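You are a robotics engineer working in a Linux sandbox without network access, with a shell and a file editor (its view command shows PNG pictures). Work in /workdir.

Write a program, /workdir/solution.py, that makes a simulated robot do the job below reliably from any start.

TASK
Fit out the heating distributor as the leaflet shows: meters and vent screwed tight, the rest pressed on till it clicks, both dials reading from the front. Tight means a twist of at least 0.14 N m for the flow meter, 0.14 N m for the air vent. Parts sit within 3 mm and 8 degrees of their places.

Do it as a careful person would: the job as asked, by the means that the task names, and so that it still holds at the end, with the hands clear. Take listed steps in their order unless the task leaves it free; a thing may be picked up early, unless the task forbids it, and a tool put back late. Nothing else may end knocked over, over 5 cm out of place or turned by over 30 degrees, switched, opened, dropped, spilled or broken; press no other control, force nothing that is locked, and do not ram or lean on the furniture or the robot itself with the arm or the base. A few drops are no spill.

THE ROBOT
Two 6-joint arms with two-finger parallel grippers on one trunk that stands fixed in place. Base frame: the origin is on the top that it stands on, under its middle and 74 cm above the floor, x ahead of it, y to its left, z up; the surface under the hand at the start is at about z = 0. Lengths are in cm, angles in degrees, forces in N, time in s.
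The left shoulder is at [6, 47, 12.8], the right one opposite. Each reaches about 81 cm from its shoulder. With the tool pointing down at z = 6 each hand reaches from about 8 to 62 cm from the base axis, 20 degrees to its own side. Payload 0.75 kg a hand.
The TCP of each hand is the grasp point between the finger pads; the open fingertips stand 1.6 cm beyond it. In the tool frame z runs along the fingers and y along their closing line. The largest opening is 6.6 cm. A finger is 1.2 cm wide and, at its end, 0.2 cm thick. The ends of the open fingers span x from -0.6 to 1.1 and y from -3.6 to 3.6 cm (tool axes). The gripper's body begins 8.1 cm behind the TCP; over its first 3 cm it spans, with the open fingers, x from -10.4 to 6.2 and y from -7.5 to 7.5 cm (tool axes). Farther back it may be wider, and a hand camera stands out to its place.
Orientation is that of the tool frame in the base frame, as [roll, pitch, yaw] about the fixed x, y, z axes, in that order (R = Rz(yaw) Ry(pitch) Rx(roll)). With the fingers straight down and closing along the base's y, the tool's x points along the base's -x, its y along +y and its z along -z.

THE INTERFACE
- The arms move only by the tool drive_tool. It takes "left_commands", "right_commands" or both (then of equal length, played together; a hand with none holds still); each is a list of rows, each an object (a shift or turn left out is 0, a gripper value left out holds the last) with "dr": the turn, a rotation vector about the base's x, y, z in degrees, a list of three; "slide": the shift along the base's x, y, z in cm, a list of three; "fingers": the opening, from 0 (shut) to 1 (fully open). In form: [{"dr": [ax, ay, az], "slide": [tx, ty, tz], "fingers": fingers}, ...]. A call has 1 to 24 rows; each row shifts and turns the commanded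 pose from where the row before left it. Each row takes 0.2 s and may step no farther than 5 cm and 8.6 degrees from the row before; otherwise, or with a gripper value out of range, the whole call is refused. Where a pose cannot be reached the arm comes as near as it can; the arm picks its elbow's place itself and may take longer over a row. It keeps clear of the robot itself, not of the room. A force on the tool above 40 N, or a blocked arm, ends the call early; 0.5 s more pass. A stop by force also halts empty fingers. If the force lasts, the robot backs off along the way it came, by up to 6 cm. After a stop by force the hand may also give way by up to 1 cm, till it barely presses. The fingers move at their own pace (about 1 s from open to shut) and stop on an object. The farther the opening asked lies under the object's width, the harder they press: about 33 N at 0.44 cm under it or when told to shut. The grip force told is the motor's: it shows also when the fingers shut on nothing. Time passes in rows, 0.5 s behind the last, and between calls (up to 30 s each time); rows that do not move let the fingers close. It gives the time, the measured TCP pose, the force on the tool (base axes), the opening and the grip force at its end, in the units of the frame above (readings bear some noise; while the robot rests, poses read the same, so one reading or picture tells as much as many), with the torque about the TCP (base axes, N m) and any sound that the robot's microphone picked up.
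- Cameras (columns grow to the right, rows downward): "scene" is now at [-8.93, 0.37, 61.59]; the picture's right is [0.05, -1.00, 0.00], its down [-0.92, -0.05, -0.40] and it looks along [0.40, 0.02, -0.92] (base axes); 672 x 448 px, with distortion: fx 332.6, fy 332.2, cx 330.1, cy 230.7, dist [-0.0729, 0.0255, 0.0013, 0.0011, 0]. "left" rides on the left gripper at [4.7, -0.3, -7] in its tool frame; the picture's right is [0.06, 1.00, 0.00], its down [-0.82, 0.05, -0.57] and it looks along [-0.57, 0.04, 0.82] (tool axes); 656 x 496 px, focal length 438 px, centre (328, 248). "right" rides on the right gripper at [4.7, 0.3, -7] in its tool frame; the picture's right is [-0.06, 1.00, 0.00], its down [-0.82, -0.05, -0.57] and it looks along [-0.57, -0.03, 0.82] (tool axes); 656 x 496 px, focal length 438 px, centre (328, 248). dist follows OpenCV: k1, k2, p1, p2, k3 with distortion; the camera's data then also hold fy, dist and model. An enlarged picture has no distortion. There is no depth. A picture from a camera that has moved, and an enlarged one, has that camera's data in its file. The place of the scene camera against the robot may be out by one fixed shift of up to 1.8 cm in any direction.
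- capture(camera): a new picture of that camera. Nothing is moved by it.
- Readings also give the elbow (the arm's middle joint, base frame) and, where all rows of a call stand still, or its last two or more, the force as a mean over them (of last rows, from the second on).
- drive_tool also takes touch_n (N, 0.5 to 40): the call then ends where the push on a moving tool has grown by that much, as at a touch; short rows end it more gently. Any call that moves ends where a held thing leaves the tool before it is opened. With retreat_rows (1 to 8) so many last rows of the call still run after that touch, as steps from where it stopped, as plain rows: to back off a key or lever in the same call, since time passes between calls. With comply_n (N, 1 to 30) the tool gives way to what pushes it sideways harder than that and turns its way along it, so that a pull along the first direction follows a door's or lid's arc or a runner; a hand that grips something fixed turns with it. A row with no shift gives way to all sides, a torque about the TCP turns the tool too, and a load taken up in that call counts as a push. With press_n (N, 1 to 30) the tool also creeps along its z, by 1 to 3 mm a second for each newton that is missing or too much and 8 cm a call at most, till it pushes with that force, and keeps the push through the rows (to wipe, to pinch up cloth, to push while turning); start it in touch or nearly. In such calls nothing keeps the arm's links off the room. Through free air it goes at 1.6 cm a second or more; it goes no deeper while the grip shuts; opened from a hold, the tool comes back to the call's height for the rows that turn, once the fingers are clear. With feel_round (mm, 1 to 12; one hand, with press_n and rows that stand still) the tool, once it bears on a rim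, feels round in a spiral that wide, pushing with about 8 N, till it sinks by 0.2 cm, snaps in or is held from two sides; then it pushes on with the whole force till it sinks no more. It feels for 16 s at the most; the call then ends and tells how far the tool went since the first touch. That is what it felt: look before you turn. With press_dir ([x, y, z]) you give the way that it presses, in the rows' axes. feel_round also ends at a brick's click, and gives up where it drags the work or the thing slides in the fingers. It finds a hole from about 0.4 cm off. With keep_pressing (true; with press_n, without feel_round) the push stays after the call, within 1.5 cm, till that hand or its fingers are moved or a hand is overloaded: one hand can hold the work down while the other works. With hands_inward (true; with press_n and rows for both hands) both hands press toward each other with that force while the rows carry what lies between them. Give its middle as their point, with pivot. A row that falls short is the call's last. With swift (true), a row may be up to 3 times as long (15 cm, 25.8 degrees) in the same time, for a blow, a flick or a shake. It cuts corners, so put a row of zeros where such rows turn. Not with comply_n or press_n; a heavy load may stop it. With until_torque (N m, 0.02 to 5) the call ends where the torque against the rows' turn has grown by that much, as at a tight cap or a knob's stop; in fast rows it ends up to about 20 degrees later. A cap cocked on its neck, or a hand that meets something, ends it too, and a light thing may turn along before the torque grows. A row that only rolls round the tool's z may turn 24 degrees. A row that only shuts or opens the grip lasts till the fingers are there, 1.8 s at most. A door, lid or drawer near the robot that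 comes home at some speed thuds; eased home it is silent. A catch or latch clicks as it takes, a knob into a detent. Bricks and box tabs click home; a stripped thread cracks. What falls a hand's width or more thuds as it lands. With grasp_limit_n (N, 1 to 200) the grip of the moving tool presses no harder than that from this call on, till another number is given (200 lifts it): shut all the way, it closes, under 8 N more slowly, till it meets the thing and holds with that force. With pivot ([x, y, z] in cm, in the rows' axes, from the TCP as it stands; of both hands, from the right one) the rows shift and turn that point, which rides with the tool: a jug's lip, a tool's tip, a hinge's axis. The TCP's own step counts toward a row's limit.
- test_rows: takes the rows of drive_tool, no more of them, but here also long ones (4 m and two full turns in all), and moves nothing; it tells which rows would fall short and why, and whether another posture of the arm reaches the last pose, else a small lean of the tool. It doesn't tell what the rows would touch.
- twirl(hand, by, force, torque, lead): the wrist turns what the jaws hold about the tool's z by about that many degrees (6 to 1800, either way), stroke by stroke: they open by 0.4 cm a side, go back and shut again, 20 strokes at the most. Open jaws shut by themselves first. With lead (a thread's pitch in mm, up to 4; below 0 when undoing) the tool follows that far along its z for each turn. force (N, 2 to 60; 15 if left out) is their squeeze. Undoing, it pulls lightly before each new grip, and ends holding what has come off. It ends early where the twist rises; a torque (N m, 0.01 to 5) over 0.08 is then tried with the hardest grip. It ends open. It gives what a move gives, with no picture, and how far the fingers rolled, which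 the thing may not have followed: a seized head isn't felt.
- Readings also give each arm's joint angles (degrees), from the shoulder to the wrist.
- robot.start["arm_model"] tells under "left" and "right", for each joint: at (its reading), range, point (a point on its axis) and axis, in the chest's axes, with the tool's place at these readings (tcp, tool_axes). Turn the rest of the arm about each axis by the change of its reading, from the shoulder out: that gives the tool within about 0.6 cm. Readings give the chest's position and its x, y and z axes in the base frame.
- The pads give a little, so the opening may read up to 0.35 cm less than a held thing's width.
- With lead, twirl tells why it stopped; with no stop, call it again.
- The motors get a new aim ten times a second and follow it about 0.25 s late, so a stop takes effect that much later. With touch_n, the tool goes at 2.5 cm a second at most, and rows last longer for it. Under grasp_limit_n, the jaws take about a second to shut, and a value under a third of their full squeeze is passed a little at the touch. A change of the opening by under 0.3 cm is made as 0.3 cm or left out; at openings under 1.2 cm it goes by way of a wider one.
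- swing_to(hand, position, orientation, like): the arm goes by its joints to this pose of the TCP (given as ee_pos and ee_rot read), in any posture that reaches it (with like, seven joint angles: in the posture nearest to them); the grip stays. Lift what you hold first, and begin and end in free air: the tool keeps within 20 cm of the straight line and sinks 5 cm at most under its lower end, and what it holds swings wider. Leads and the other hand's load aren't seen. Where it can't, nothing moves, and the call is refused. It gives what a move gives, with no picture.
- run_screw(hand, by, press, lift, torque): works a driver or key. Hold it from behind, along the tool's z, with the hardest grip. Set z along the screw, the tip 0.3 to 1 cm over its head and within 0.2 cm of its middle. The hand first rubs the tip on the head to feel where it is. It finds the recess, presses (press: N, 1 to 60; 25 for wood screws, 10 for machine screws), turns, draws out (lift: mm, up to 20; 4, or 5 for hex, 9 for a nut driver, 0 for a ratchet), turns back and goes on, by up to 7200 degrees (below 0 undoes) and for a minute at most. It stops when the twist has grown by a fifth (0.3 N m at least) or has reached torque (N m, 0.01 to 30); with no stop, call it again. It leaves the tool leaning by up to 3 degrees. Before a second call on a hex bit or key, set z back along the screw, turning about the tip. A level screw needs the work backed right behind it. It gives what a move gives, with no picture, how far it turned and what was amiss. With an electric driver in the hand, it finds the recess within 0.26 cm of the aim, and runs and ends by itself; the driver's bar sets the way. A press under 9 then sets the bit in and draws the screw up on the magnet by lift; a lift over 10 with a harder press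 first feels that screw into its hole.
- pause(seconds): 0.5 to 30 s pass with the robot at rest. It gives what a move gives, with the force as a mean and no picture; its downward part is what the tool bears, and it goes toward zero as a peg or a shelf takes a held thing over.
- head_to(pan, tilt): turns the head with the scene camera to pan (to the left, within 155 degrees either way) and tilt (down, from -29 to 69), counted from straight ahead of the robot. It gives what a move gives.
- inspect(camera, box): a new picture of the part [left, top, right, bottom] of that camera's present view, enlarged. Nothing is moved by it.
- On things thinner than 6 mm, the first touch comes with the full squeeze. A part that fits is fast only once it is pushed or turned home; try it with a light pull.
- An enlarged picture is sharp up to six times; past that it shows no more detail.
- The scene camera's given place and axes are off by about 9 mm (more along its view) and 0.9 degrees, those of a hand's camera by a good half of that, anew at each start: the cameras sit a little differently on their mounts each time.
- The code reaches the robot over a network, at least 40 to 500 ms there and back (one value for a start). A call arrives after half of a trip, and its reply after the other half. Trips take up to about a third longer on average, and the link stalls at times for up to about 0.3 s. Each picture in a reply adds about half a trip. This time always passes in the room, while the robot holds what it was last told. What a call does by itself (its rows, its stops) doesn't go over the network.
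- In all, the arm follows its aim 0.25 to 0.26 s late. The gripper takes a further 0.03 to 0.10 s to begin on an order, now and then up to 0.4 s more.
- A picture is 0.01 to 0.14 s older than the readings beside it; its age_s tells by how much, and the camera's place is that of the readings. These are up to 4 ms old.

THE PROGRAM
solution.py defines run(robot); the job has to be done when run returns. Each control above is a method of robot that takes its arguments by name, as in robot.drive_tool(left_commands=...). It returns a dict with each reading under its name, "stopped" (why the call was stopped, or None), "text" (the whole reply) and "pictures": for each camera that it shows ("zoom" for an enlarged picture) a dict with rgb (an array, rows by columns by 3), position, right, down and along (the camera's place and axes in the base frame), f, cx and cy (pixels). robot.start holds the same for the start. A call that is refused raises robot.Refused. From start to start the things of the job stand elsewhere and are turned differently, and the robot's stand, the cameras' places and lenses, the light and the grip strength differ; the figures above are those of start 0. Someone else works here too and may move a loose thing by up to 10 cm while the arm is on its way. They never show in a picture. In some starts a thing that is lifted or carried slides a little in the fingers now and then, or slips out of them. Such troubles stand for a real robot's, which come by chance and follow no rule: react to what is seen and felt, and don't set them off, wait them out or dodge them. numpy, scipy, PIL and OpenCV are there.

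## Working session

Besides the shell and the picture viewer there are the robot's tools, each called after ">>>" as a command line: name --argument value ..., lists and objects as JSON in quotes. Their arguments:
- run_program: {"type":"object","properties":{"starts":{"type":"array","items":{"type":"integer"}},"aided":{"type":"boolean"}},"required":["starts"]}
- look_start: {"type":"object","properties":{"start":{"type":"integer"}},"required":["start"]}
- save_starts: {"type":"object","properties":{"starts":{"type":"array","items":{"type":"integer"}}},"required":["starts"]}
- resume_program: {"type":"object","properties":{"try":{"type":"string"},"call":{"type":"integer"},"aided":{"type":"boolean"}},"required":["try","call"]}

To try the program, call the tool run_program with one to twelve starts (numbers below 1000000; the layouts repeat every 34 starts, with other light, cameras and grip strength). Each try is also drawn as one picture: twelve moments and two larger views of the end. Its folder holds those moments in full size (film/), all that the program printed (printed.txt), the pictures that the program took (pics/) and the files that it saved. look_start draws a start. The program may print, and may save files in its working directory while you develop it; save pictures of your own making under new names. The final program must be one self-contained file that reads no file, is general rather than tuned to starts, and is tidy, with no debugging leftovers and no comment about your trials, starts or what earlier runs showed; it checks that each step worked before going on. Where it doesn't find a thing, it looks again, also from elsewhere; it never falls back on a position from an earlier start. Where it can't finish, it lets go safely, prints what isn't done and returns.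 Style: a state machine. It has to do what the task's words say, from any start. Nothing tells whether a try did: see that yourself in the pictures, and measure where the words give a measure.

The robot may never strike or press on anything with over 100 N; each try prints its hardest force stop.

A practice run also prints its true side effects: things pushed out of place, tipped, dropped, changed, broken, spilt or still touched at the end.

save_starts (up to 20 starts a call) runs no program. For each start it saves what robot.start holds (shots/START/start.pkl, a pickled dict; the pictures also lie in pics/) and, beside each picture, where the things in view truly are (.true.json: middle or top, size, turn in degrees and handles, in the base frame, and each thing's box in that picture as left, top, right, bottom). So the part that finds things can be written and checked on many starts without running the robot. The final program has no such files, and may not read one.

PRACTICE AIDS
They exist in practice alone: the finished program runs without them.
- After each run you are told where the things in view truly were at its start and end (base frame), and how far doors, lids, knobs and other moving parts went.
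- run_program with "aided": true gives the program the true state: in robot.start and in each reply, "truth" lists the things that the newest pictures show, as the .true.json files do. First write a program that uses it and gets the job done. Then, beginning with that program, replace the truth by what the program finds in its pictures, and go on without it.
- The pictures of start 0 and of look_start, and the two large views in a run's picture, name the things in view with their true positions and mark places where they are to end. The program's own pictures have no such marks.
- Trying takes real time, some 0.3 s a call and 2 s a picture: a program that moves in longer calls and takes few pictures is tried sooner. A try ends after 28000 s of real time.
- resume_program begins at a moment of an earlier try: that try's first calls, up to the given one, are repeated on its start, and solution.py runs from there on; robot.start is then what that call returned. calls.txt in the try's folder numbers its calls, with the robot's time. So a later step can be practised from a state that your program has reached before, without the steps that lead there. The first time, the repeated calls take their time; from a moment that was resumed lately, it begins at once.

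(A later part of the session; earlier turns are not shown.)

>>> run_program --starts '[0,2,3,4,6,13]' --aided true

```text
start 0: the program ran to its end; ended at 460 s after 401 calls; force stops 42, the hardest at 40 N; side effects: none; picture: runs/017_start0/film.png
truly, at the start (base frame, cm): heating distributor middle [30.1, 6.0, 5.5], turned -91.0 degrees; flow meter middle [41.0, 43.7, 4.8], turned -91.0 degrees; flow meter middle [41.0, 38.1, 4.8], turned -91.0 degrees; flow meter middle [40.9, 32.5, 4.8], turned -91.0 degrees; flow meter middle [41.8, 23.5, 2.4], turned -156.0 degrees; air vent middle [40.2, -32.0, 5.2], turned -91.0 degrees; lock collar middle [34.2, 28.8, 1.9], turned -91.0 degrees; lock collar middle [34.4, 37.7, 1.9], turned -168.0 degrees; lock collar middle [48.7, 33.0, 0.7], turned -121.0 degrees; lock collar middle [26.7, 37.5, 1.9], turned 94.0 degrees; adaptor ring middle [46.0, 40.2, 1.8], turned -30.0 degrees; adaptor ring middle [28.6, 45.9, 1.8], turned -29.0 degrees; adaptor ring middle [22.8, 45.6, 1.8], turned 105.0 degrees; adaptor ring middle [21.8, 29.4, 1.8], turned -26.0 degrees; actuator head middle [42.0, -1.6, 3.2], turned 43.0 degrees; actuator head middle [31.1, -26.1, 3.2], turned -117.0 degrees
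truly, at the end (base frame, cm): heating distributor middle [30.1, 5.9, 5.5], turned -91.0 degrees; flow meter middle [41.0, 43.7, 4.8], turned -91.0 degrees; flow meter middle [41.0, 38.1, 4.8], turned -91.0 degrees; flow meter middle [40.9, 32.5, 4.8], turned -91.0 degrees; flow meter middle [41.9, 23.1, 2.4], turned -77.0 degrees; air vent middle [40.2, -32.0, 5.2], turned -91.0 degrees; lock collar middle [34.2, 28.8, 1.9], turned -91.0 degrees; lock collar middle [34.4, 37.7, 1.9], turned -168.0 degrees; lock collar middle [48.7, 33.0, 0.7], turned -121.0 degrees; lock collar middle [26.7, 37.5, 1.9], turned 94.0 degrees; adaptor ring middle [46.0, 40.2, 1.8], turned -30.0 degrees; adaptor ring middle [28.6, 45.8, 1.8], turned -29.0 degrees; adaptor ring middle [26.4, -3.3, 8.6], turned -49.0 degrees; actuator head middle [42.3, -1.8, 3.2], turned -39.0 degrees; actuator head middle [26.4, -3.4, 10.8], turned -146.0 degrees; actuator head middle [26.6, 13.2, 10.8], turned -71.0 degrees
Not done: flow meter 1, flow meter 2, flow meter 3, flow meter 4, air vent 1, lock collar 1, lock collar 2, lock collar 3, lock collar 4, adaptor ring 2, adaptor ring 3, actuator head 1, actuator head 2, actuator head 3, actuator head 4, red dial 1, blue dial 1

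start 2: the program ran to its end; ended at 442 s after 419 calls; force stops 44, the hardest at 40 N; side effects: none; picture: runs/017_start2/film.png
truly, at the start (base frame, cm): heating distributor middle [31.5, -4.4, 5.5], turned -90.0 degrees; flow meter middle [42.2, 40.0, 1.2], turned 115.0 degrees; flow meter middle [42.0, 27.9, 4.8], turned -90.0 degrees; flow meter middle [42.0, 22.3, 4.8], turned -90.0 degrees; flow meter middle [42.1, 12.1, 2.4], turned -74.0 degrees; air vent middle [42.0, -42.2, 5.2], turned -90.0 degrees; lock collar middle [35.3, 18.5, 1.9], turned -90.0 degrees; lock collar middle [47.9, 30.7, 1.6], turned -119.0 degrees; lock collar middle [35.3, 34.6, 1.9], turned 57.0 degrees; lock collar middle [28.7, 18.5, 1.9], turned -90.0 degrees; adaptor ring middle [49.3, 21.4, 0.6], turned -162.0 degrees; adaptor ring middle [34.1, 28.0, 1.8], turned 167.0 degrees; adaptor ring middle [16.7, 24.4, 1.3], turned -88.0 degrees; adaptor ring middle [21.6, 34.8, 1.8], turned -13.0 degrees; actuator head middle [43.0, -8.0, 3.2], turned 27.0 degrees; actuator head middle [33.7, -42.0, 3.2], turned 21.0 degrees
truly, at the end (base frame, cm): heating distributor middle [31.5, -4.4, 5.5], turned -90.0 degrees; flow meter middle [42.2, 40.0, 1.2], turned 115.0 degrees; flow meter middle [42.0, 27.9, 4.8], turned -90.0 degrees; flow meter middle [42.0, 22.3, 4.8], turned -90.0 degrees; flow meter middle [42.1, 12.1, 2.4], turned -74.0 degrees; air vent middle [42.0, -42.2, 5.2], turned -90.0 degrees; lock collar middle [35.3, 18.5, 1.9], turned -90.0 degrees; lock collar middle [47.9, 30.7, 1.5], turned -120.0 degrees; lock collar middle [35.3, 34.6, 1.9], turned 57.0 degrees; lock collar middle [28.7, 18.5, 1.9], turned -90.0 degrees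; adaptor ring middle [49.3, 21.4, 0.6], turned -162.0 degrees; adaptor ring middle [27.9, -2.7, 8.6], turned 128.0 degrees; adaptor ring middle [16.7, 24.4, 1.2], turned -88.0 degrees; actuator head middle [43.0, -8.0, 3.2], turned 27.0 degrees; actuator head middle [27.9, 2.8, 10.8], turned -136.0 degrees; actuator head middle [27.9, -2.8, 10.8], turned -148.0 degrees
Not done: flow meter 1, flow meter 2, flow meter 3, flow meter 4, air vent 1, lock collar 1, lock collar 2, lock collar 3, lock collar 4, adaptor ring 3, adaptor ring 4, actuator head 1, actuator head 2, actuator head 3, actuator head 4, red dial 1, blue dial 1

start 3: the program ran to its end; ended at 435 s after 228 calls; force stops 0; side effects: none; picture: runs/017_start3/film.png
truly, at the start (base frame, cm): heating distributor middle [31.5, -5.4, 5.5], turned -90.0 degrees; flow meter middle [41.9, 32.5, 4.8], turned -90.0 degrees; flow meter middle [41.9, 26.9, 4.8], turned -90.0 degrees; flow meter middle [41.9, 21.3, 4.8], turned -90.0 degrees; flow meter middle [41.9, 15.7, 4.8], turned -90.0 degrees; air vent middle [42.0, -43.2, 5.2], turned -90.0 degrees; lock collar middle [27.3, 23.0, 1.9], turned -62.0 degrees; lock collar middle [47.9, 30.2, 1.5], turned -179.0 degrees; lock collar middle [47.0, 17.6, 1.9], turned -68.0 degrees; lock collar middle [37.1, 32.0, 1.9], turned 30.0 degrees; adaptor ring middle [34.0, 26.1, 1.8], turned 27.0 degrees; adaptor ring middle [27.6, 30.1, 1.8], turned 5.0 degrees; adaptor ring middle [18.3, 19.2, 1.8], turned -173.0 degrees; adaptor ring middle [18.8, 33.2, 1.8], turned 96.0 degrees; actuator head middle [46.1, -16.2, 3.2], turned -76.0 degrees; actuator head middle [30.8, -42.7, 3.2], turned 99.0 degrees
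truly, at the end (base frame, cm): heating distributor middle [31.4, -5.4, 5.5], turned -90.0 degrees; flow meter middle [41.9, 32.5, 4.8], turned -90.0 degrees; flow meter middle [35.0, -14.7, 11.2], turned -9.0 degrees; flow meter middle [41.9, 21.3, 4.8], turned -90.0 degrees; flow meter middle [41.9, 15.7, 4.8], turned -90.0 degrees; air vent middle [35.0, -20.1, 10.8], turned -109.0 degrees; lock collar middle [27.3, 23.0, 1.9], turned -62.0 degrees; lock collar middle [47.9, 30.2, 1.5], turned -180.0 degrees; lock collar middle [47.0, 17.6, 1.9], turned -68.0 degrees; lock collar middle [35.0, -14.7, 9.7], turned -74.0 degrees; adaptor ring middle [34.0, 26.1, 1.8], turned 27.0 degrees; adaptor ring middle [27.6, 30.1, 1.8], turned 5.0 degrees; adaptor ring middle [18.3, 19.2, 1.8], turned -173.0 degrees; adaptor ring middle [18.8, 33.2, 1.8], turned 96.0 degrees; actuator head middle [46.1, -16.2, 3.2], turned -76.0 degrees; actuator head middle [30.7, -42.7, 3.2], turned 99.0 degrees
pick: the lock collar isn't where it was
Not done: flow meter 1, flow meter 2, flow meter 3, lock collar 1, lock collar 2, lock collar 3, adaptor ring 1, adaptor ring 2, adaptor ring 3, adaptor ring 4, actuator head 1, actuator head 2, actuator head 3, actuator head 4, red dial 1, blue dial 1

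start 4: the program ran to its end; ended at 158 s after 145 calls; force stops 0; side effects: none; picture: runs/017_start4/film.png
truly, at the start (base frame, cm): heating distributor middle [32.3, 5.9, 5.5], turned 139.0 degrees; flow meter middle [42.0, 43.5, 4.8], turned -90.0 degrees; flow meter middle [42.0, 37.9, 4.8], turned -90.0 degrees; flow meter middle [42.0, 32.3, 4.8], turned -90.0 degrees; flow meter middle [42.0, 26.7, 4.8], turned -90.0 degrees; air vent middle [42.0, -32.2, 5.2], turned -90.0 degrees; lock collar middle [48.0, 45.7, 1.5], turned -178.0 degrees; lock collar middle [35.3, 35.3, 1.9], turned -90.0 degrees; lock collar middle [29.6, 42.2, 1.9], turned 69.0 degrees; lock collar middle [48.1, 35.6, 1.4], turned 41.0 degrees; adaptor ring middle [28.7, 35.3, 1.8], turned -90.0 degrees; adaptor ring middle [33.5, 27.9, 1.8], turned 83.0 degrees; adaptor ring middle [23.0, 36.2, 1.8], turned -121.0 degrees; adaptor ring middle [3.9, 28.9, 0.6], turned -14.0 degrees; actuator head middle [51.6, -17.5, 2.0], turned 25.0 degrees; actuator head middle [51.1, -23.0, 2.0], turned 59.0 degrees
truly, at the end (base frame, cm): heating distributor middle [32.3, 5.9, 5.5], turned 139.0 degrees; flow meter middle [42.0, 43.5, 4.8], turned -90.0 degrees; flow meter middle [42.0, 37.9, 4.8], turned -90.0 degrees; flow meter middle [42.0, 32.3, 4.8], turned -90.0 degrees; flow meter middle [42.0, 26.7, 4.8], turned -90.0 degrees; air vent middle [42.0, -32.2, 5.2], turned -90.0 degrees; lock collar middle [48.1, 45.7, 1.5], turned -179.0 degrees; lock collar middle [35.3, 35.3, 1.9], turned -90.0 degrees; lock collar middle [29.6, 42.2, 1.9], turned 69.0 degrees; lock collar middle [48.1, 35.6, 1.4], turned 41.0 degrees; adaptor ring middle [28.7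, 35.3, 1.8], turned -90.0 degrees; adaptor ring middle [33.5, 27.9, 1.8], turned 83.0 degrees; adaptor ring middle [23.0, 36.2, 1.8], turned -121.0 degrees; adaptor ring middle [3.9, 28.9, 0.6], turned -14.0 degrees; actuator head middle [51.6, -17.5, 2.0], turned 25.0 degrees; actuator head middle [51.1, -23.0, 2.0], turned 59.0 degrees
Not done: flow meter 1, flow meter 2, flow meter 3, flow meter 4, air vent 1, lock collar 1, lock collar 2, lock collar 3, lock collar 4, adaptor ring 1, adaptor ring 2, adaptor ring 3, adaptor ring 4, actuator head 1, actuator head 2, actuator head 3, actuator head 4

start 6: the program ran to its end; ended at 194 s after 129 calls; force stops 0; side effects: none; picture: runs/017_start6/film.png
truly, at the start (base frame, cm): heating distributor middle [38.8, -5.7, 5.5], turned 99.0 degrees; flow meter middle [42.2, 40.7, 1.2], turned 88.0 degrees; flow meter middle [42.0, 27.9, 4.8], turned -90.0 degrees; flow meter middle [42.0, 22.3, 4.8], turned -90.0 degrees; flow meter middle [42.0, 16.7, 4.8], turned -90.0 degrees; air vent middle [42.0, -42.2, 5.2], turned -90.0 degrees; lock collar middle [37.7, 24.3, 1.9], turned 180.0 degrees; lock collar middle [48.0, 33.9, 1.5], turned -80.0 degrees; lock collar middle [29.4, 28.5, 1.9], turned -112.0 degrees; lock collar middle [48.2, 18.7, 1.4], turned 98.0 degrees; adaptor ring middle [33.4, 18.4, 1.8], turned -140.0 degrees; adaptor ring middle [28.3, 35.1, 1.8], turned -99.0 degrees; adaptor ring middle [13.4, 22.3, 0.6], turned 151.0 degrees; adaptor ring middle [19.2, 35.6, 1.8], turned 30.0 degrees; actuator head middle [34.0, -27.5, 3.8], turned -90.0 degrees; actuator head middle [49.8, -40.6, 2.0], turned 102.0 degrees
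truly, at the end (base frame, cm): heating distributor middle [38.8, -5.7, 5.5], turned 99.0 degrees; flow meter middle [42.2, 40.7, 1.2], turned 88.0 degrees; flow meter middle [42.0, 27.9, 4.8], turned -90.0 degrees; flow meter middle [42.0, 22.3, 4.8], turned -90.0 degrees; flow meter middle [42.0, 16.7, 4.8], turned -90.0 degrees; air vent middle [42.0, -42.2, 5.2], turned -90.0 degrees; lock collar middle [37.7, 24.3, 1.9], turned 180.0 degrees; lock collar middle [48.0, 33.9, 1.5], turned -79.0 degrees; lock collar middle [29.4, 28.5, 1.9], turned -112.0 degrees; lock collar middle [48.2, 18.7, 1.4], turned 99.0 degrees; adaptor ring middle [43.5, -12.3, 8.6], turned 165.0 degrees; adaptor ring middle [28.3, 35.1, 1.8], turned -99.0 degrees; adaptor ring middle [13.4, 22.3, 0.6], turned 151.0 degrees; adaptor ring middle [19.2, 35.6, 1.8], turned 30.0 degrees; actuator head middle [43.5, -12.3, 10.8], turned -87.0 degrees; actuator head middle [49.8, -40.6, 2.0], turned 102.0 degrees
Not done: flow meter 1, flow meter 2, flow meter 3, flow meter 4, air vent 1, lock collar 1, lock collar 2, lock collar 3, lock collar 4, adaptor ring 2, adaptor ring 3, adaptor ring 4, actuator head 2, actuator head 3, actuator head 4, blue dial 1

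start 13: the program ran to its end; ended at 476 s after 297 calls; force stops 0; side effects: none; picture: runs/017_start13/film.png
truly, at the start (base frame, cm): heating distributor middle [31.5, -4.4, 5.5], turned -90.0 degrees; flow meter middle [42.0, 33.5, 4.8], turned -90.0 degrees; flow meter middle [42.0, 27.9, 4.8], turned -90.0 degrees; flow meter middle [42.0, 22.3, 4.8], turned -90.0 degrees; flow meter middle [42.0, 16.7, 4.8], turned -90.0 degrees; air vent middle [42.0, -42.2, 5.2], turned -90.0 degrees; lock collar middle [48.1, 21.2, 1.4], turned 123.0 degrees; lock collar middle [48.3, 31.5, 1.4], turned 44.0 degrees; lock collar middle [35.8, 20.8, 1.9], turned 2.0 degrees; lock collar middle [28.2, 24.0, 1.9], turned 43.0 degrees; adaptor ring middle [30.1, 31.8, 1.8], turned -100.0 degrees; adaptor ring middle [35.9, 27.1, 1.8], turned -24.0 degrees; adaptor ring middle [20.1, 19.6, 1.8], turned -15.0 degrees; adaptor ring middle [23.8, 33.5, 1.8], turned -113.0 degrees; actuator head middle [45.2, -19.1, 3.2], turned 44.0 degrees; actuator head middle [35.8, -38.0, 3.2], turned -178.0 degrees
truly, at the end (base frame, cm): heating distributor middle [31.5, -4.4, 5.5], turned -90.0 degrees; flow meter middle [42.0, 33.5, 4.8], turned -90.0 degrees; flow meter middle [42.0, 27.9, 4.8], turned -90.0 degrees; flow meter middle [42.0, 22.3, 4.8], turned -90.0 degrees; flow meter middle [42.0, 16.7, 4.8], turned -90.0 degrees; air vent middle [42.0, -42.2, 5.2], turned -90.0 degrees; lock collar middle [48.2, 21.2, 1.4], turned 124.0 degrees; lock collar middle [48.3, 31.5, 1.4], turned 43.0 degrees; lock collar middle [35.8, 20.8, 1.9], turned 2.0 degrees; lock collar middle [28.2, 24.0, 1.9], turned 43.0 degrees; adaptor ring middle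 [30.1, 31.8, 1.8], turned -100.0 degrees; adaptor ring middle [35.9, 27.1, 1.8], turned -24.0 degrees; adaptor ring middle [20.1, 19.6, 1.8], turned -15.0 degrees; adaptor ring middle [23.8, 33.5, 1.8], turned -113.0 degrees; actuator head middle [45.2, -19.1, 3.2], turned 44.0 degrees; actuator head middle [35.8, -38.0, 3.2], turned -178.0 degrees
perch: the red dial doesn't go into its seat
perch: the red dial doesn't go into its seat
Not done: flow meter 1, flow meter 2, flow meter 3, flow meter 4, air vent 1, lock collar 1, lock collar 2, lock collar 3, lock collar 4, adaptor ring 1, adaptor ring 2, adaptor ring 3, adaptor ring 4, actuator head 1, actuator head 2, actuator head 3, actuator head 4, blue dial 1
```

```bash
cd /workdir; W=170 ./L 17 2 0 175
```

```text
GET_BEARINGS #0 t0 cpu0 None left sb0.0
 survey scene [4, 1, 4, 4, 4, 1, 1] missing [0, 0, 0, 0, 0, 0, 0]
 survey scene [4, 1, 4, 4, 4, 1, 1] missing [0, 0, 0, 0, 0, 0, 0]
CHOOSE #27 t41 cpu13 None right sb0.0
APPROACH #27 t41 cpu13 ('adaptor ring', 1) right sb0.0 at [33.67 28.23 1.66] tilt 0 cost 1.4 left slant 10 open 4.3 elbow 128
 spot #30 True sup 0.77 agr 0.98 shr 1.00 moved [0.02 -0.18 0.09] 0 tilt 0 TRUE [-0.19 0.19 0.05] tilt 0 yaw 167.0 z [1.2, 2.3]
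PICK #30 t50 cpu14 ('adaptor ring', 1) left sb0.0 at [33.69 28.05 1.75] tilt 0 cost 1.2 left slant 10 open 4.3 elbow 128
 spot #32 True sup 0.79 agr 0.98 shr 1.00 moved [-0. 0.03 0.06] 0 tilt 0 TRUE [-0.18 0.17 -0.01] tilt 0 yaw 167.0 z [1.2, 2.3]
 settle 0 [-0.01 0.02 -0.]
 shut #35 tool moved [-0.04 -0.03 -0.07] F [-1.5, 1.6, -0.5] T [-0.26, -0.22, 0.02] w 2.96/33
 hold #37 True sup 0.77 agr 0.91 shr 1.00 moved [-0.05 0.01 -0.14] turn 0.7 grip [0.24 0.01 1.15] w 2.96 TRUE [-0.25 0.14 -0.08] tilt 0 yaw 167.0 z [4.1, 5.2]
CARRY #37 t56 cpu14 ('adaptor ring', 1) left sb0.0
 hold #39 True sup 0.72 agr 0.80 shr 1.00 moved [0.01 -0. -0.02] turn 0.2 grip [0.25 0.01 1.13] w 2.96 TRUE [-0.06 0.17 -0.08] tilt 0 yaw 129.0 z [11.6, 12.7]
PERCH #39 t60 cpu14 ('adaptor ring', 1) left sb0.0 at [27.3 -2.54 12.28] tilt 0 cost 1.1 left slant 10 open 4.3 elbow 68
 settle 1 [0.13 0.12 0.09]
 hold #42 True sup 0.78 agr 0.76 shr 1.00 moved [0. -0. 0.] turn 0.3 grip [0.25 0.01 1.13] w 2.96 TRUE [0. 0.15 -0.08] tilt 0 yaw 128.0 z [9.5, 10.6]
 settle 0 [0. 0.05 -0.11]
 down #43 [0.03 -0.05 0.47] rel [0.05 0.04 1.02] [0.03 -0.17] F [5.6, -9.8, 18.6] T [0.66, 0.43, -0.11] w 2.96/33
 hold #45 True sup 0.78 agr 0.76 shr 1.00 moved [-0. 0. 0.] turn 0.1 grip [0.25 0.01 1.13] w 2.96 TRUE [0.03 0.08 -0.09] tilt 0 yaw 128.0 z [9.4, 10.5]
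 settle 3 [-0.07 0.1 -0.05]
 down #49 [0.07 -0.07 0.48] rel [0.08 0.07 1.03] [-0.41 -0.2] F [4.8, -11.3, 18.1] T [0.7, 0.25, -0.05] w 2.96/33
 hold #51 True sup 0.77 agr 0.75 shr 1.00 moved [0. -0. -0.01] turn 1.0 grip [0.25 0.01 1.12] w 2.96 TRUE [-0.01 0.11 -0.09] tilt 1 yaw 128.0 z [9.5, 10.7]
 settle 2 [0. 0.06 -0.09]
 down #54 [-0. -0.02 0.45] rel [0.03 0. 1.] [-0.45 -0.14] F [3.4, -8.5, 16.3] T [0.62, 0.12, 0.04] w 2.96/33
 down #55 [-0. -0.02 1.03] rel [0.04 0.01 0.98] [-0.62 -0.28] F [3.1, -6.8, 20.3] T [0.66, 0.21, 0.0] w 2.96/33
 push -2.0 rel [-0.02 -0. 0.19] [0.12 0.05] F [0.6, -1.8, 7.0] T [-0.4, -0.07, 0.0] w 2.96/33
PRESS #56 t72 cpu15 ('adaptor ring', 1) left sb0.0
 push -6.0 rel [-0.03 0. 0.16] [-0.07 -0.01] F [6.8, -17.7, 18.0] T [0.38, 0.17, -0.02] w 2.96/33
 #58 drive_tool heard: snap
 push -11.0 rel [-0.01 0.05 0.08] [-0.14 -0.13] F [8.0, -13.8, 19.0] T [0.12, 0.22, -0.01] w 2.96/33
 spot #61 True sup 0.80 agr 0.91 shr 0.87 moved [-0.06 -0.02 0.01] 1 tilt 1 seat [0.02 -0.01 0.09] TRUE [0. 0.12 -0.08] tilt 0 yaw 128.0 z [8.0, 9.1]
CHOOSE #61 t76 cpu15 ('adaptor ring', 1) left sb0.0
APPROACH #61 t76 cpu15 ('adaptor ring', 0) left sb0.0 at [21.06 34.98 1.67] tilt 0 cost 0.4 left slant 0 open 4.3 elbow 149
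 spot #63 True sup 0.78 agr 0.98 shr 1.00 moved [0.05 -0.11 0.02] 0 tilt 0 TRUE [-0.16 0.14 0.11] tilt 0 yaw -13.0 z [1.2, 2.3]
PICK #63 t80 cpu15 ('adaptor ring', 0) left sb0.0 at [21.11 34.87 1.69] tilt 0 cost 0.2 left slant 0 open 4.3 elbow 148
 spot #65 True sup 0.81 agr 0.94 shr 1.00 moved [0.03 0.03 0.05] 0 tilt 0 TRUE [-0.18 0.11 0.06] tilt 0 yaw -13.0 z [1.2, 2.3]
 settle 0 [0.03 -0.03 -0.06]
 shut #68 tool moved [-0.01 -0. -0.05] F [-0.4, -0.3, 0.6] T [-0.13, -0.2, -0.05] w 3.07/33
 hold #70 True sup 0.80 agr 0.82 shr 1.00 moved [0. 0.01 -0.14] turn 0.6 grip [0.21 0.01 1.12] w 3.07 TRUE [-0.19 0.08 0.04] tilt 1 yaw -13.0 z [4.1, 5.2]
CARRY #70 t86 cpu16 ('adaptor ring', 0) left sb0.0
 hold #72 True sup 0.76 agr 0.88 shr 1.00 moved [0.01 -0. -0.01] turn 0.3 grip [0.22 0.01 1.11] w 3.07 TRUE [-0.01 0.16 -0.09] tilt 0 yaw -18.0 z [11.5, 12.6]
PERCH #72 t89 cpu16 ('adaptor ring', 0) left sb0.0 at [27.41 3.11 12.19] tilt 0 cost 0.1 left slant 1 open 4.3 elbow 73
 settle 1 [0.02 0.1 0.08]
 hold #75 True sup 0.78 agr 0.86 shr 1.00 moved [-0. 0. 0.01] turn 0.0 grip [0.21 0.01 1.12] w 3.07 TRUE [-0.04 0.12 -0.12] tilt 0 yaw -17.0 z [9.5, 10.6]
 settle 0 [0.05 0.02 -0.09]
 down #76 [0.03 -0.06 -0.04] rel [0.07 0.03 0.51] [-0.17 -0.1] F [1.3, -4.8, 6.1] T [0.32, 0.23, 0.04] w 3.07/33
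 down #77 [0.04 -0.08 0.2] rel [0.08 0.04 0.15] [0.01 -0.01] F [3.2, -9.9, 13.1] T [0.45, 0.26, 0.01] w 3.07/33
PRESS #77 t93 cpu16 ('adaptor ring', 0) left sb0.0
 push -6.0 rel [0.08 0.04 0.13] [-0.13 0.03] F [7.6, -15.5, 19.9] T [0.47, 0.12, 0.02] w 3.07/33
 #79 drive_tool heard: snap
 push -11.0 rel [0.02 0.05 0.02] [-0.17 0.12] F [4.7, -10.5, 20.2] T [0.42, 0.08, 0.01] w 3.07/33
 spot #82 True sup 0.78 agr 0.92 shr 0.90 moved [-0.05 -0.01 0.02] 1 tilt 1 seat [0.03 -0.01 0.04] TRUE [-0. 0.13 -0.07] tilt 0 yaw -17.0 z [8.0, 9.1]
CHOOSE #82 t97 cpu16 ('adaptor ring', 0) left sb0.0
APPROACH #82 t97 cpu17 ('actuator head', 0) left sb0.0 at [33.57 -41.99 3.11] tilt 91 cost 4.7 right slant 41 open 5.1 elbow 123
 spot #85 True sup 0.82 agr 0.88 shr 0.96 moved [-0.05 0.33 0.31] 2 tilt 90 TRUE [-0.15 -0.05 -0.22] tilt 90 yaw 21.0 z [1.0, 5.4]
PICK #85 t105 cpu17 ('actuator head', 0) right sb0.0 at [33.52 -41.66 3.42] tilt 90 cost 4.4 right slant 40 open 5.1 elbow 124
 spot #87 True sup 0.79 agr 0.93 shr 1.00 moved [-0.02 -0.02 -0.01] 0 tilt 90 TRUE [-0.13 -0.04 -0.21] tilt 90 yaw 21.0 z [1.0, 5.4]
 settle 0 [0.03 -0.01 0.02]
 shut #90 tool moved [-0.04 0.06 -0.07] F [0.0, 0.6, 0.1] T [-0.12, -0.24, -0.13] w 3.90/33
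 hold #92 True sup 0.72 agr 0.94 shr 1.00 moved [-0.01 -0.01 -0.1] turn 0.2 grip [0.19 -0.01 0.52] w 3.90 TRUE [-0.11 -0.09 -0.23] tilt 90 yaw 20.0 z [3.9, 8.4]
CARRY #92 t111 cpu18 ('actuator head', 0) right sb0.0
 hold #95 True sup 0.70 agr 0.57 shr 1.00 moved [-0.01 0. 0.03] turn 0.5 grip [0.18 -0.01 0.55] w 3.90 TRUE [-0.04 0.08 -0.07] tilt 2 yaw -137.0 z [10.9, 16.2]
PERCH #95 t118 cpu18 ('actuator head', 0) right sb0.0 at [27.44 2.85 13.57] tilt 1 cost 3.2 right slant 50 open 5.1 elbow 106
 settle 0 [-0.01 0.06 -0.6]
 hold #97 True sup 0.69 agr 0.56 shr 1.00 moved [0. -0. 0.] turn 0.0 grip [0.18 -0.01 0.55] w 3.90 TRUE [-0.05 0.02 0.01] tilt 2 yaw -136.0 z [9.7, 14.9]
 settle 3 [-0.02 -0.08 -0.13]
 down #101 [-0.02 -0. 0.03] rel [0. -0.01 0.26] [0.02 -0.19] F [-0.9, 1.1, 2.8] T [-0.2, -0.15, -0.27] w 3.90/33
 down #102 [0. 0.04 0.14] rel [-0.05 0.02 0.04] [0.11 -0.25] F [-0.9, 3.7, 6.7] T [-0.26, -0.04, -0.29] w 3.90/33
 spot #105 True sup 0.78 agr 0.79 shr 0.91 moved [-0.08 -0.08 0.] 0 tilt 0 seat [0.03 -0.05 0.05] TRUE [0.05 0.15 0.03] tilt 0 yaw -136.0 z [8.2, 13.3]
CHOOSE #105 t126 cpu18 ('actuator head', 0) right sb0.0
PRESS_ON_TOP #105 t126 cpu19 ('actuator head', 0) right sb0.0 at [27.39 2.87 10.77] tilt 0 cost 0.4 left slant 0 open 5.1 elbow 70
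 spot #108 True sup 0.80 agr 0.98 shr 1.00 moved [0.03 0.01 0.05] 0 tilt 0 seat [0.03 -0.04 0.09] TRUE [0.04 0.13 -0.06] tilt 0 yaw -136.0 z [8.2, 13.3]
 settle 1 [0.01 0.02 0.06]
 down #111 [0.02 -0.03 0.39] F [9.5, -20.4, 6.7] T [0.4, 0.1, 0.02] w 2.47/0
 push -11.0 [0.04 -0.01 0.15 -0.44 -0.14 0.16] F [6.3, -13.8, 26.1] T [0.62, 0.08, 0.06] w 2.47/0
 push -16.0 [0.03 0. 0.14 -0.4 -0.23 0.16] F [5.8, -11.9, 29.4] T [0.5, 0.24, -0.01] w 2.47/0
 push -20.0 [0.03 0. 0.14 -0.4 -0.23 0.16] F [5.2, -10.6, 32.5] T [0.59, 0.22, 0.01] w 2.47/0
 #115 drive_tool stopped in row 1 (left hand) at 40 N 
 #116 drive_tool stopped in row 1 (left hand) at 40 N 
 #117 drive_tool stopped in row 2 (left hand) at 40 N 
 spot #120 True sup 0.81 agr 0.97 shr 0.97 moved [-0. 0.01 0.12] 0 tilt 0 seat [0. -0.05 0.12] TRUE [0.04 0.11 -0.1] tilt 0 yaw -136.0 z [8.2, 13.3]
CHOOSE #120 t149 cpu19 ('actuator head', 0) left sb1.5
PRESS_ON_TOP #120 t149 cpu19 ('actuator head', 0) left sb1.5 at [27.39 2.93 10.9] tilt 0 cost 0.2 left slant 0 open 5.1 elbow 71
 spot #122 True sup 0.79 agr 0.97 shr 1.00 moved [0. -0.01 -0.02] 0 tilt 0 seat [0.02 -0.04 0.1] TRUE [0.04 0.12 -0.08] tilt 0 yaw -136.0 z [8.2, 13.3]
 settle 1 [0.03 0.03 -0.12]
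 down #125 [-0.05 0. 0.38] F [1.8, -5.4, 15.3] T [0.28, 0.03, 0.06] w 2.47/0
 push -11.0 [-0.06 0.03 0.16 -0.39 -0.08 -0.11] F [-4.2, 8.1, 13.1] T [-0.21, -0.26, 0.01] w 2.47/0
 push -16.0 [-0.06 0.03 0.16 -0.43 -0.22 -0.1] F [8.5, -17.8, 29.7] T [0.49, 0.2, 0.0] w 2.47/0
 push -20.0 [-0.06 0.03 0.15 -0.43 -0.22 -0.1] F [7.6, -18.0, 34.8] T [0.62, 0.17, 0.0] w 2.47/0
 #129 drive_tool stopped in row 1 (left hand) at 40 N 
 push -28.0 [-0.07 0.03 0.14 -0.56 -0.4 -0.1] F [0.1, -4.5, 27.9] T [0.0, -0.01, 0.03] w 2.47/0
 #131 drive_tool stopped in row 1 (left hand) at 40 N 
 spot #134 True sup 0.81 agr 0.97 shr 0.97 moved [-0.01 0.01 0.11] 0 tilt 0 seat [0. -0.05 0.11] TRUE [0.05 0.11 -0.07] tilt 0 yaw -136.0 z [8.2, 13.3]
CHOOSE #134 t162 cpu20 ('actuator head', 0) left sb3.0
PRESS_ON_TOP #134 t162 cpu20 ('actuator head', 0) left sb3.0 at [27.39 2.95 10.87] tilt 0 cost 0.2 left slant 0 open 5.1 elbow 71
 spot #136 True sup 0.80 agr 0.97 shr 0.99 moved [0. -0.01 -0.01] 0 tilt 0 seat [0.01 -0.05 0.1] TRUE [0.04 0.12 -0.07] tilt 0 yaw -136.0 z [8.2, 13.3]
 settle 2 [-0.09 -0.01 0.09]
 down #140 [0.03 -0.06 0.42] F [9.9, -21.7, 6.3] T [0.4, 0.09, 0.04] w 2.47/0
 push -11.0 [0.04 -0.02 0.17 -0.43 -0.19 -0.06] F [5.9, -12.6, 21.4] T [0.25, -0.05, 0.02] w 2.47/0
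 push -16.0 [0.03 -0.02 0.18 -0.38 -0.28 -0.06] F [8.0, -15.9, 26.9] T [0.45, 0.22, -0.02] w 2.47/0
 push -20.0 [0.03 -0.02 0.16 -0.47 -0.32 -0.06] F [6.5, -12.2, 28.8] T [0.19, 0.0, 0.03] w 2.47/0
 push -24.0 [0.03 -0.01 0.16 -0.47 -0.32 -0.06] F [6.4, -14.9, 34.4] T [0.51, 0.03, 0.01] w 2.47/1
 #145 drive_tool stopped in row 1 (left hand) at 40 N 
 #146 drive_tool stopped in row 2 (left hand) at 40 N 
 spot #149 True sup 0.83 agr 0.98 shr 0.88 moved [-0.01 0.01 0.12] 0 tilt 0 seat [0. -0.06 0.12] TRUE [0.06 0.11 -0.09] tilt 0 yaw -136.0 z [8.2, 13.3]
CHOOSE #149 t176 cpu20 ('actuator head', 0) left sb4.5
PRESS_ON_TOP #149 t176 cpu20 ('actuator head', 0) left sb4.5 at [27.37 2.95 10.89] tilt 0 cost 0.3 left slant 0 open 5.1 elbow 71
 spot #151 True sup 0.79 agr 0.97 shr 0.99 moved [0.01 -0.01 -0.03] 0 tilt 0 seat [0.02 -0.05 0.09] TRUE [0.05 0.12 -0.08] tilt 0 yaw -136.0 z [8.2, 13.3]
 settle 1 [-0.01 0.03 -0.14]
 down #154 [-0. -0.01 0.34] F [6.5, -11.2, 19.8] T [0.61, 0.26, 0.03] w 2.47/0
 push -11.0 [-0.01 0.01 0.13 -0.25 -0.19 0.08] F [3.8, -10.0, 23.6] T [0.23, -0.12, 0.08] w 2.47/1
 push -16.0 [-0.02 0.01 0.12 -0.34 -0.24 0.08] F [6.1, -9.8, 28.6] T [0.28, 0.16, 0.01] w 2.47/0
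 push -20.0 [-0.02 0.02 0.12 -0.34 -0.24 0.08] F [4.7, -11.4, 32.7] T [0.52, 0.21, 0.01] w 2.47/1
 #158 drive_tool stopped in row 1 (left hand) at 40 N 
 push -28.0 [-0.02 0.03 0.12 -0.43 -0.28 0.07] F [7.9, -15.6, 35.4] T [0.59, 0.23, 0.03] w 2.47/1
 #160 drive_tool stopped in row 1 (left hand) at 40 N 
 spot #163 True sup 0.81 agr 0.97 shr 0.94 moved [-0. 0.01 0.11] 0 tilt 0 seat [0. -0.06 0.11] TRUE [0.05 0.11 -0.08] tilt 0 yaw -136.0 z [8.2, 13.3]
CHOOSE #163 t189 cpu21 ('actuator head', 0) left sb6.0
PRESS_ON_TOP #163 t189 cpu21 ('actuator head', 0) left sb6.0 at [27.4 2.93 10.88] tilt 0 cost 0.2 left slant 0 open 5.1 elbow 71
 spot #165 True sup 0.80 agr 0.97 shr 0.99 moved [0.01 -0.01 -0.] 0 tilt 0 seat [0.01 -0.05 0.11] TRUE [0.05 0.12 -0.08] tilt 0 yaw -136.0 z [8.2, 13.3]
 settle 1 [-0.03 -0. 0.01]
 down #168 [0.03 -0.03 0.36] F [6.4, -12.1, 19.5] T [0.57, 0.28, -0.07] w 2.47/0
 push -11.0 [0.02 -0.01 0.16 -0. -0.12 0.23] F [5.9, -14.8, 25.8] T [0.44, 0.04, 0.0] w 2.47/0
 push -16.0 [0.02 0. 0.15 -0.18 -0.21 0.23] F [4.2, -8.5, 27.8] T [0.23, 0.18, 0.0] w 2.47/0
 #171 drive_tool stopped in row 1 (left hand) at 40 N 
 push -24.0 [0.02 0.01 0.16 -0.35 -0.3 0.23] F [3.6, -9.9, 29.0] T [0.51, 0.05, 0.04] w 2.47/0
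 #173 drive_tool stopped in row 1 (left hand) at 40 N 
 #174 drive_tool stopped in row 2 (left hand) at 40 N 
```

```bash
cd /workdir && W=170 ./L 17 6 20 135 | grep -v settle; grep -n "heard" runs/015_start*/log.txt | head -30
```

```text
CHOOSE #27 t47 cpu11 None right sb0.0
APPROACH #27 t47 cpu11 ('adaptor ring', 0) right sb0.0 at [33.53 18.31 1.64] tilt 0 cost 2.6 left slant 0 open 4.3 elbow 105
 spot #30 True sup 0.77 agr 0.93 shr 1.00 moved [-0.06 -0.1 0.14] 0 tilt 0 TRUE [0.01 -0.05 0.02] tilt 0 yaw -140.0 z [1.2, 2.3]
PICK #30 t58 cpu12 ('adaptor ring', 0) left sb0.0 at [33.47 18.21 1.78] tilt 0 cost 2.4 left slant 0 open 4.3 elbow 105
 spot #32 True sup 0.77 agr 0.95 shr 1.00 moved [0.01 -0.02 0.14] 0 tilt 0 TRUE [0. -0.02 -0.13] tilt 0 yaw -140.0 z [1.2, 2.3]
 shut #37 tool moved [0.08 -0.01 0.04] F [-0.7, 1.4, 0.2] T [-0.09, 0.02, 0.04] w 2.94/30
 hold #39 True sup 0.76 agr 0.86 shr 0.99 moved [0.06 0.01 0.06] turn 0.3 grip [0.38 0.01 1.26] w 2.94 TRUE [0.06 -0.07 -0.05] tilt 0 yaw -139.0 z [4.2, 5.3]
CARRY #39 t67 cpu12 ('adaptor ring', 0) left sb0.0
 hold #41 True sup 0.74 agr 0.78 shr 0.99 moved [0.01 0. 0.] turn 0.2 grip [0.39 0.01 1.26] w 2.94 TRUE [-0.02 -0.09 -0.06] tilt 1 yaw -160.0 z [3.3, 4.4]
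SET_DOWN #41 t70 cpu12 ('adaptor ring', 0) left sb0.0 at [21.42 0.32 3.96] tilt 1 cost 2.3 left slant 1 open 4.3 elbow 77
 down #44 [0.03 -0.11 0.37] F [-1.8, 7.6, 8.5] T [0.02, -0.06, 0.05] w 2.94/30
 D none
 spot #47 True sup 0.79 agr 0.92 shr 1.00 moved [-0.01 0.02 -0.14] 0 tilt 0 TRUE [0.06 -0.07 0.06] tilt 0 yaw -161.0 z [1.2, 2.3]
CHOOSE #47 t77 cpu12 ('adaptor ring', 0) left sb0.6
APPROACH #47 t77 cpu13 ('adaptor ring', 0) left sb0.6 at [21.53 -0.11 1.74] tilt 0 cost 0.6 right slant 5 open 4.3 elbow 84
 D none
 spot #50 True sup 0.74 agr 0.91 shr 1.00 moved [0.04 0.07 0.01] 0 tilt 0 TRUE [0.02 -0.14 0.05] tilt 0 yaw -161.0 z [1.2, 2.3]
PICK #50 t89 cpu13 ('adaptor ring', 0) right sb0.6 at [21.57 -0.03 1.75] tilt 0 cost 0.3 right slant 5 open 4.3 elbow 83
 spot #52 True sup 0.75 agr 0.93 shr 1.00 moved [-0.01 -0.01 0.11] 0 tilt 0 TRUE [0.03 -0.13 -0.06] tilt 0 yaw -161.0 z [1.2, 2.3]
 shut #56 tool moved [-0.04 0.02 0.08] F [-1.6, -4.9, 0.7] T [0.38, -0.07, 0.04] w 2.94/30
 hold #58 True sup 0.73 agr 0.73 shr 0.99 moved [0.02 -0.02 0.06] turn 0.1 grip [0.32 -0.02 1.31] w 2.94 TRUE [-0.03 -0.08 -0.01] tilt 0 yaw -161.0 z [4.5, 5.6]
CARRY #58 t98 cpu13 ('adaptor ring', 0) right sb0.6
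 hold #60 True sup 0.74 agr 0.88 shr 0.99 moved [0.01 -0. -0.] turn 0.4 grip [0.32 -0.02 1.3] w 2.94 TRUE [-0.04 -0.15 -0.12] tilt 0 yaw 166.0 z [11.5, 12.7]
PERCH #60 t102 cpu13 ('adaptor ring', 0) right sb0.6 at [43.26 -12.43 12.22] tilt 0 cost 0.3 right slant 5 open 4.3 elbow 72
 hold #63 True sup 0.74 agr 0.85 shr 0.99 moved [-0.01 -0. 0.01] turn 0.3 grip [0.32 -0.02 1.31] w 2.94 TRUE [0.03 -0.1 -0.12] tilt 0 yaw 165.0 z [9.5, 10.7]
 down #65 [0.02 0.05 0.01] rel [0.04 -0.03 0.56] [-0.01 0.08] F [0.5, 2.9, 5.4] T [-0.33, 0.21, -0.04] w 2.94/30
 down #66 [0.04 0.08 0.16] rel [0.08 -0.06 0.11] [-0.06 0.17] F [3.7, 5.4, 9.9] T [-0.37, 0.34, -0.03] w 2.94/30
PRESS #66 t109 cpu14 ('adaptor ring', 0) right sb0.6
 push -6.0 rel [0.09 -0.05 0.09] [-0.19 0.21] F [11.6, 10.0, 17.4] T [-0.26, 0.21, 0.03] w 2.94/30
 #68 drive_tool heard: snap
 push -11.0 rel [0.05 -0.05 -0.01] [-0.41 0.2] F [10.3, 7.5, 15.3] T [0.0, -0.18, 0.01] w 2.94/30
 spot #71 True sup 0.74 agr 0.91 shr 0.86 moved [-0.02 -0.04 0.05] 1 tilt 0 seat [0.01 -0.01 0.05] TRUE [0.02 -0.17 0.03] tilt 0 yaw 165.0 z [8.0, 9.1]
CHOOSE #71 t114 cpu14 ('adaptor ring', 0) right sb0.6
APPROACH #71 t114 cpu15 ('actuator head', 0) right sb0.0 at [33.83 -27.65 3.75] tilt 0 cost 0.6 right slant 5 open 5.1 elbow 122
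 D 0.73 296 [-0.17 -0.04 0.09 -0.1 0.25 0.08]
 spot #73 True sup 0.68 agr 0.96 shr 1.00 moved [-0.06 -0.01 -0.03] 0 tilt 0 TRUE [-0.06 -0.06 0.08] tilt 0 yaw -90.0 z [1.2, 6.3]
PICK #73 t118 cpu15 ('actuator head', 0) right sb0.0 at [33.78 -27.66 3.72] tilt 0 cost 0.4 right slant 5 open 5.1 elbow 122
 spot #75 True sup 0.74 agr 0.92 shr 1.00 moved [-0.03 -0. 0.04] 0 tilt 0 TRUE [-0.03 -0.06 0.04] tilt 0 yaw -90.0 z [1.2, 6.3]
 shut #78 tool moved [-0.04 0.04 -0.05] F [-0.2, 1.0, 0.0] T [-0.2, 0.18, 0.0] w 3.91/30
 hold #80 True sup 0.75 agr 0.91 shr 1.00 moved [-0.01 -0.02 -0.06] turn 0.2 grip [0.16 -0.02 0.49] w 3.91 TRUE [0. -0.03 0.06] tilt 0 yaw -90.0 z [4.2, 9.3]
CARRY #80 t126 cpu15 ('actuator head', 0) right sb0.0
 D 0.73 380 [0.16 0.05 0. 0.11 -0.17 -0.08]
 hold #82 True sup 0.74 agr 0.94 shr 1.00 moved [0. -0. 0.01] turn 0.1 grip [0.17 -0.02 0.49] w 3.91 TRUE [0.05 -0.12 -0.07] tilt 0 yaw -86.0 z [11.8, 16.9]
PERCH #82 t130 cpu16 ('actuator head', 0) right sb0.0 at [43.25 -12.66 14.37] tilt 1 cost 0.3 right slant 5 open 5.1 elbow 71
 hold #85 True sup 0.74 agr 0.96 shr 1.00 moved [-0. -0. 0.] turn 0.1 grip [0.16 -0.03 0.49] w 3.91 TRUE [0.07 -0.15 -0.19] tilt 0 yaw -86.0 z [9.2, 14.4]
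 down #87 [0.03 0.06 0.07] rel [0.05 -0.04 0.3] [0.05 -0.06] F [0.5, 2.6, 4.8] T [-0.26, 0.29, -0.01] w 3.91/30
 down #88 [0.02 0.04 0.19] rel [0.04 -0.03 0.09] [0. 0.03] F [11.1, 12.6, 3.2] T [-0.33, 0.2, -0.01] w 3.91/30
PRESS #88 t136 cpu16 ('actuator head', 0) right sb0.0
 push -6.0 rel [-0.03 0.08 0.05] [0.06 -0.28] F [0.8, -0.3, 8.7] T [0.06, -0.21, -0.01] w 3.91/30
 push -11.0 rel [-0.03 0.1 0.02] [0.03 -0.42] F [9.5, 9.4, 19.6] T [-0.2, 0.17, 0.04] w 3.91/30
 #91 drive_tool heard: snap
 push -16.0 rel [0. 0.06 -0.1] [-0.19 -0.43] F [5.8, 4.7, 16.9] T [-0.1, -0.18, -0.01] w 3.91/30
 D 0.73 516 [0.03 0.03 -0.18 0.05 -0.23 0.01]
 spot #94 True sup 0.72 agr 0.97 shr 1.00 moved [0.01 0.02 0.07] 0 tilt 0 seat [0.01 0.02 0.07] TRUE [0.06 -0.16 0.02] tilt 0 yaw -87.0 z [8.2, 13.3]
CHOOSE #94 t142 cpu16 ('actuator head', 0) right sb0.0
APPROACH #94 t142 cpu16 ('red dial', 0) right sb0.0 at [27.99 -40.92 2.83] tilt 0 cost 2.4 right slant 0 open 5.1 elbow 141
 spot #96 True sup 0.88 agr 0.98 shr 1.00 moved [-0.19 0.2 0.03] 0 tilt 0 
PICK #96 t146 cpu17 ('red dial', 0) right sb0.0 at [27.8 -40.72 2.86] tilt 0 cost 2.2 right slant 5 open 5.1 elbow 138
 spot #98 True sup 0.89 agr 0.96 shr 1.00 moved [-0.03 -0.08 0.1] 0 tilt 0 
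 shut #101 tool moved [0.01 -0.05 -0.03] F [-1.6, 0.9, 0.0] T [-0.06, 0.11, 0.0] w 3.88/30
 hold #103 True sup 0.84 agr 0.93 shr 1.00 moved [-0.02 -0.03 -0.02] turn 2.1 grip [0.13 -0.03 0.96] w 3.88 
CARRY #103 t154 cpu17 ('red dial', 0) right sb0.0
 hold #105 True sup 0.84 agr 0.88 shr 1.00 moved [0.01 0. -0.01] turn 0.6 grip [0.14 -0.03 0.95] w 3.84 
PERCH #105 t159 cpu17 ('red dial', 0) right sb0.0 at [37.07 -19.37 12.71] tilt 0 cost 2.2 right slant 6 open 5.1 elbow 88
 hold #108 True sup 0.84 agr 0.87 shr 1.00 moved [0. 0. -0.] turn 0.1 grip [0.14 -0.02 0.95] w 3.84 
 down #112 [-0.01 0.01 0.07] rel [0. 0.01 1.43] [0.17 0.03] F [1.1, 1.0, 6.8] T [-0.32, 0.25, -0.07] w 3.84/30
 down #113 [-0.02 0. 0.31] rel [-0. 0.02 0.66] [0.09 -0.01] F [-0.5, 2.0, 10.8] T [-0.33, 0.38, -0.04] w 3.84/30
 spot #116 True sup 0.89 agr 0.97 shr 1.00 moved [-0. 0.01 0.] 1 tilt 0 seat [0.03 0.02 0.66] 
CHOOSE #116 t170 cpu17 ('red dial', 0) right sb0.0
TURN #116 t170 cpu18 ('red dial', 0) right sb0.0
FACE #116 t170 cpu18 ('red dial', 0) right sb0.0
 spot #118 True sup 0.88 agr 0.97 shr 1.00 moved [0.01 0.01 -0.01] 1 tilt 1 seat [0.02 -0.01 0.65] 
 misturn 121.98261414376066
 shut #122 tool moved [0.02 -0.03 -0.04] F [-2.0, -1.9, -1.7] T [0.29, -0.28, 0.03] w 3.88/30
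 sweep -121>1 turned 0 off [-0.08 0.04 -0.] F [5.0, 6.4, 1.8] T [0.05, -0.17, 0.0] w 3.88/30
 misturn -0.5228389579096415
PRESS #124 t184 cpu18 ('red dial', 0) right sb0.0
 #125 drive_tool heard: snap
 push -6.0 rel [0.11 0.02 0.15] [-0.5 -0.08] F [5.3, 5.1, 12.2] T [-0.18, 0.2, 0.02] w 3.88/30
 spot #128 True sup 0.90 agr 0.96 shr 1.00 moved [0.02 -0.05 -0.11] 1 tilt 1 seat [0.06 -0.02 0.05] 
CHOOSE #128 t189 cpu18 ('red dial', 0) right sb0.0
FINISH #128 t189 cpu18 ('red dial', 0) right sb0.0
END #129 t194 cpu18 mem268 [0.06 -0.34 0.08 -1.09 -0.49 -0.51 -1.15 -0.45 0.36 2.2 0.65 -0.56 0.48 0.31 -0.17 -0.02 0.29 -0.08 0.29 0.05 0.27 -0.29 -0.39 0.22 0.24 0.25 0
 32.47 -5.12 -0.17]
runs/015_start0/log.txt:56:  #54 drive_tool left joints allow a turn about the tool's z of: [170.0, -170.0]|heard: snap
runs/015_start0/log.txt:96:  #79 drive_tool left joints allow a turn about the tool's z of: [170.0, -170.0]|heard: snap
runs/015_start2/log.txt:736:  #513 drive_tool right joints allow a turn about the tool's z of: [180.0, -170.0]|heard: snap
runs/015_start2/log.txt:843:  #591 drive_tool right joints allow a turn about the tool's z of: [170.0, -170.0]|heard: snap
runs/015_start2/log.txt:932:  #651 drive_tool left joints allow a turn about the tool's z of: [300.0, -40.0]|heard: snap|stopped in row 1 (left hand): the force on the tool passed its limit at 40 N (the readings are from after the stop); the commanded pose is now the measured one
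runs/015_start2/log.txt:935:  #652 drive_tool left joints allow a turn about the tool's z of: [300.0, -40.0]|heard: pop
runs/015_start2/log.txt:981:  #682 drive_tool left joints allow a turn about the tool's z of: [300.0, -40.0]|heard: snap|stopped in row 1 (left hand): the force on the tool passed its limit at 40 N (the readings are from after the stop); the commanded pose is now the measured one
runs/015_start2/log.txt:984:  #683 drive_tool left joints allow a turn about the tool's z of: [300.0, -40.0]|heard: pop
runs/015_start2/log.txt:1003:  #696 drive_tool left joints allow a turn about the tool's z of: [320.0, -20.0]|heard: snap
runs/015_start2/log.txt:1138:  #855 drive_tool right joints allow a turn about the tool's z of: [180.0, -160.0]|heard: snap
runs/015_start2/log.txt:1187:  #886 drive_tool left joints allow a turn about the tool's z of: [170.0, -170.0]|heard: snap|stopped in row 1 (left hand): the force on the tool passed its limit at 40 N (the readings are from after the stop); the commanded pose is now the measured one
runs/015_start2/log.txt:1193:  #889 drive_tool left joints allow a turn about the tool's z of: [170.0, -180.0]|heard: pop|stopped in row 3 (left hand): the force on the tool passed its limit at 40 N (the readings are from after the stop); the commanded pose is now the measured one
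runs/015_start2/log.txt:1223:  #906 drive_tool left joints allow a turn about the tool's z of: [170.0, -180.0]|heard: snap
runs/015_start2/log.txt:1265:  #933 drive_tool left joints allow a turn about the tool's z of: [160.0, -180.0]|heard: snap
runs/015_start2/log.txt:1312:  #965 drive_tool left joints allow a turn about the tool's z of: [170.0, -170.0]|heard: snap
runs/015_start2/log.txt:2060:  #1418 drive_tool right joints allow a turn about the tool's z of: [180.0, -170.0]|heard: snap
runs/015_start2/log.txt:2127:  #1463 drive_tool left joints allow a turn about the tool's z of: [160.0, -180.0]|heard: snap
runs/015_start6/log.txt:76:  #69 drive_tool right joints allow a turn about the tool's z of: [170.0, -180.0]|heard: snap
runs/015_start6/log.txt:122:  #98 drive_tool right joints allow a turn about the tool's z of: [170.0, -180.0]|heard: snap
runs/015_start6/log.txt:183:  #135 drive_tool right joints allow a turn about the tool's z of: [230.0, -110.0]|heard: snap
```

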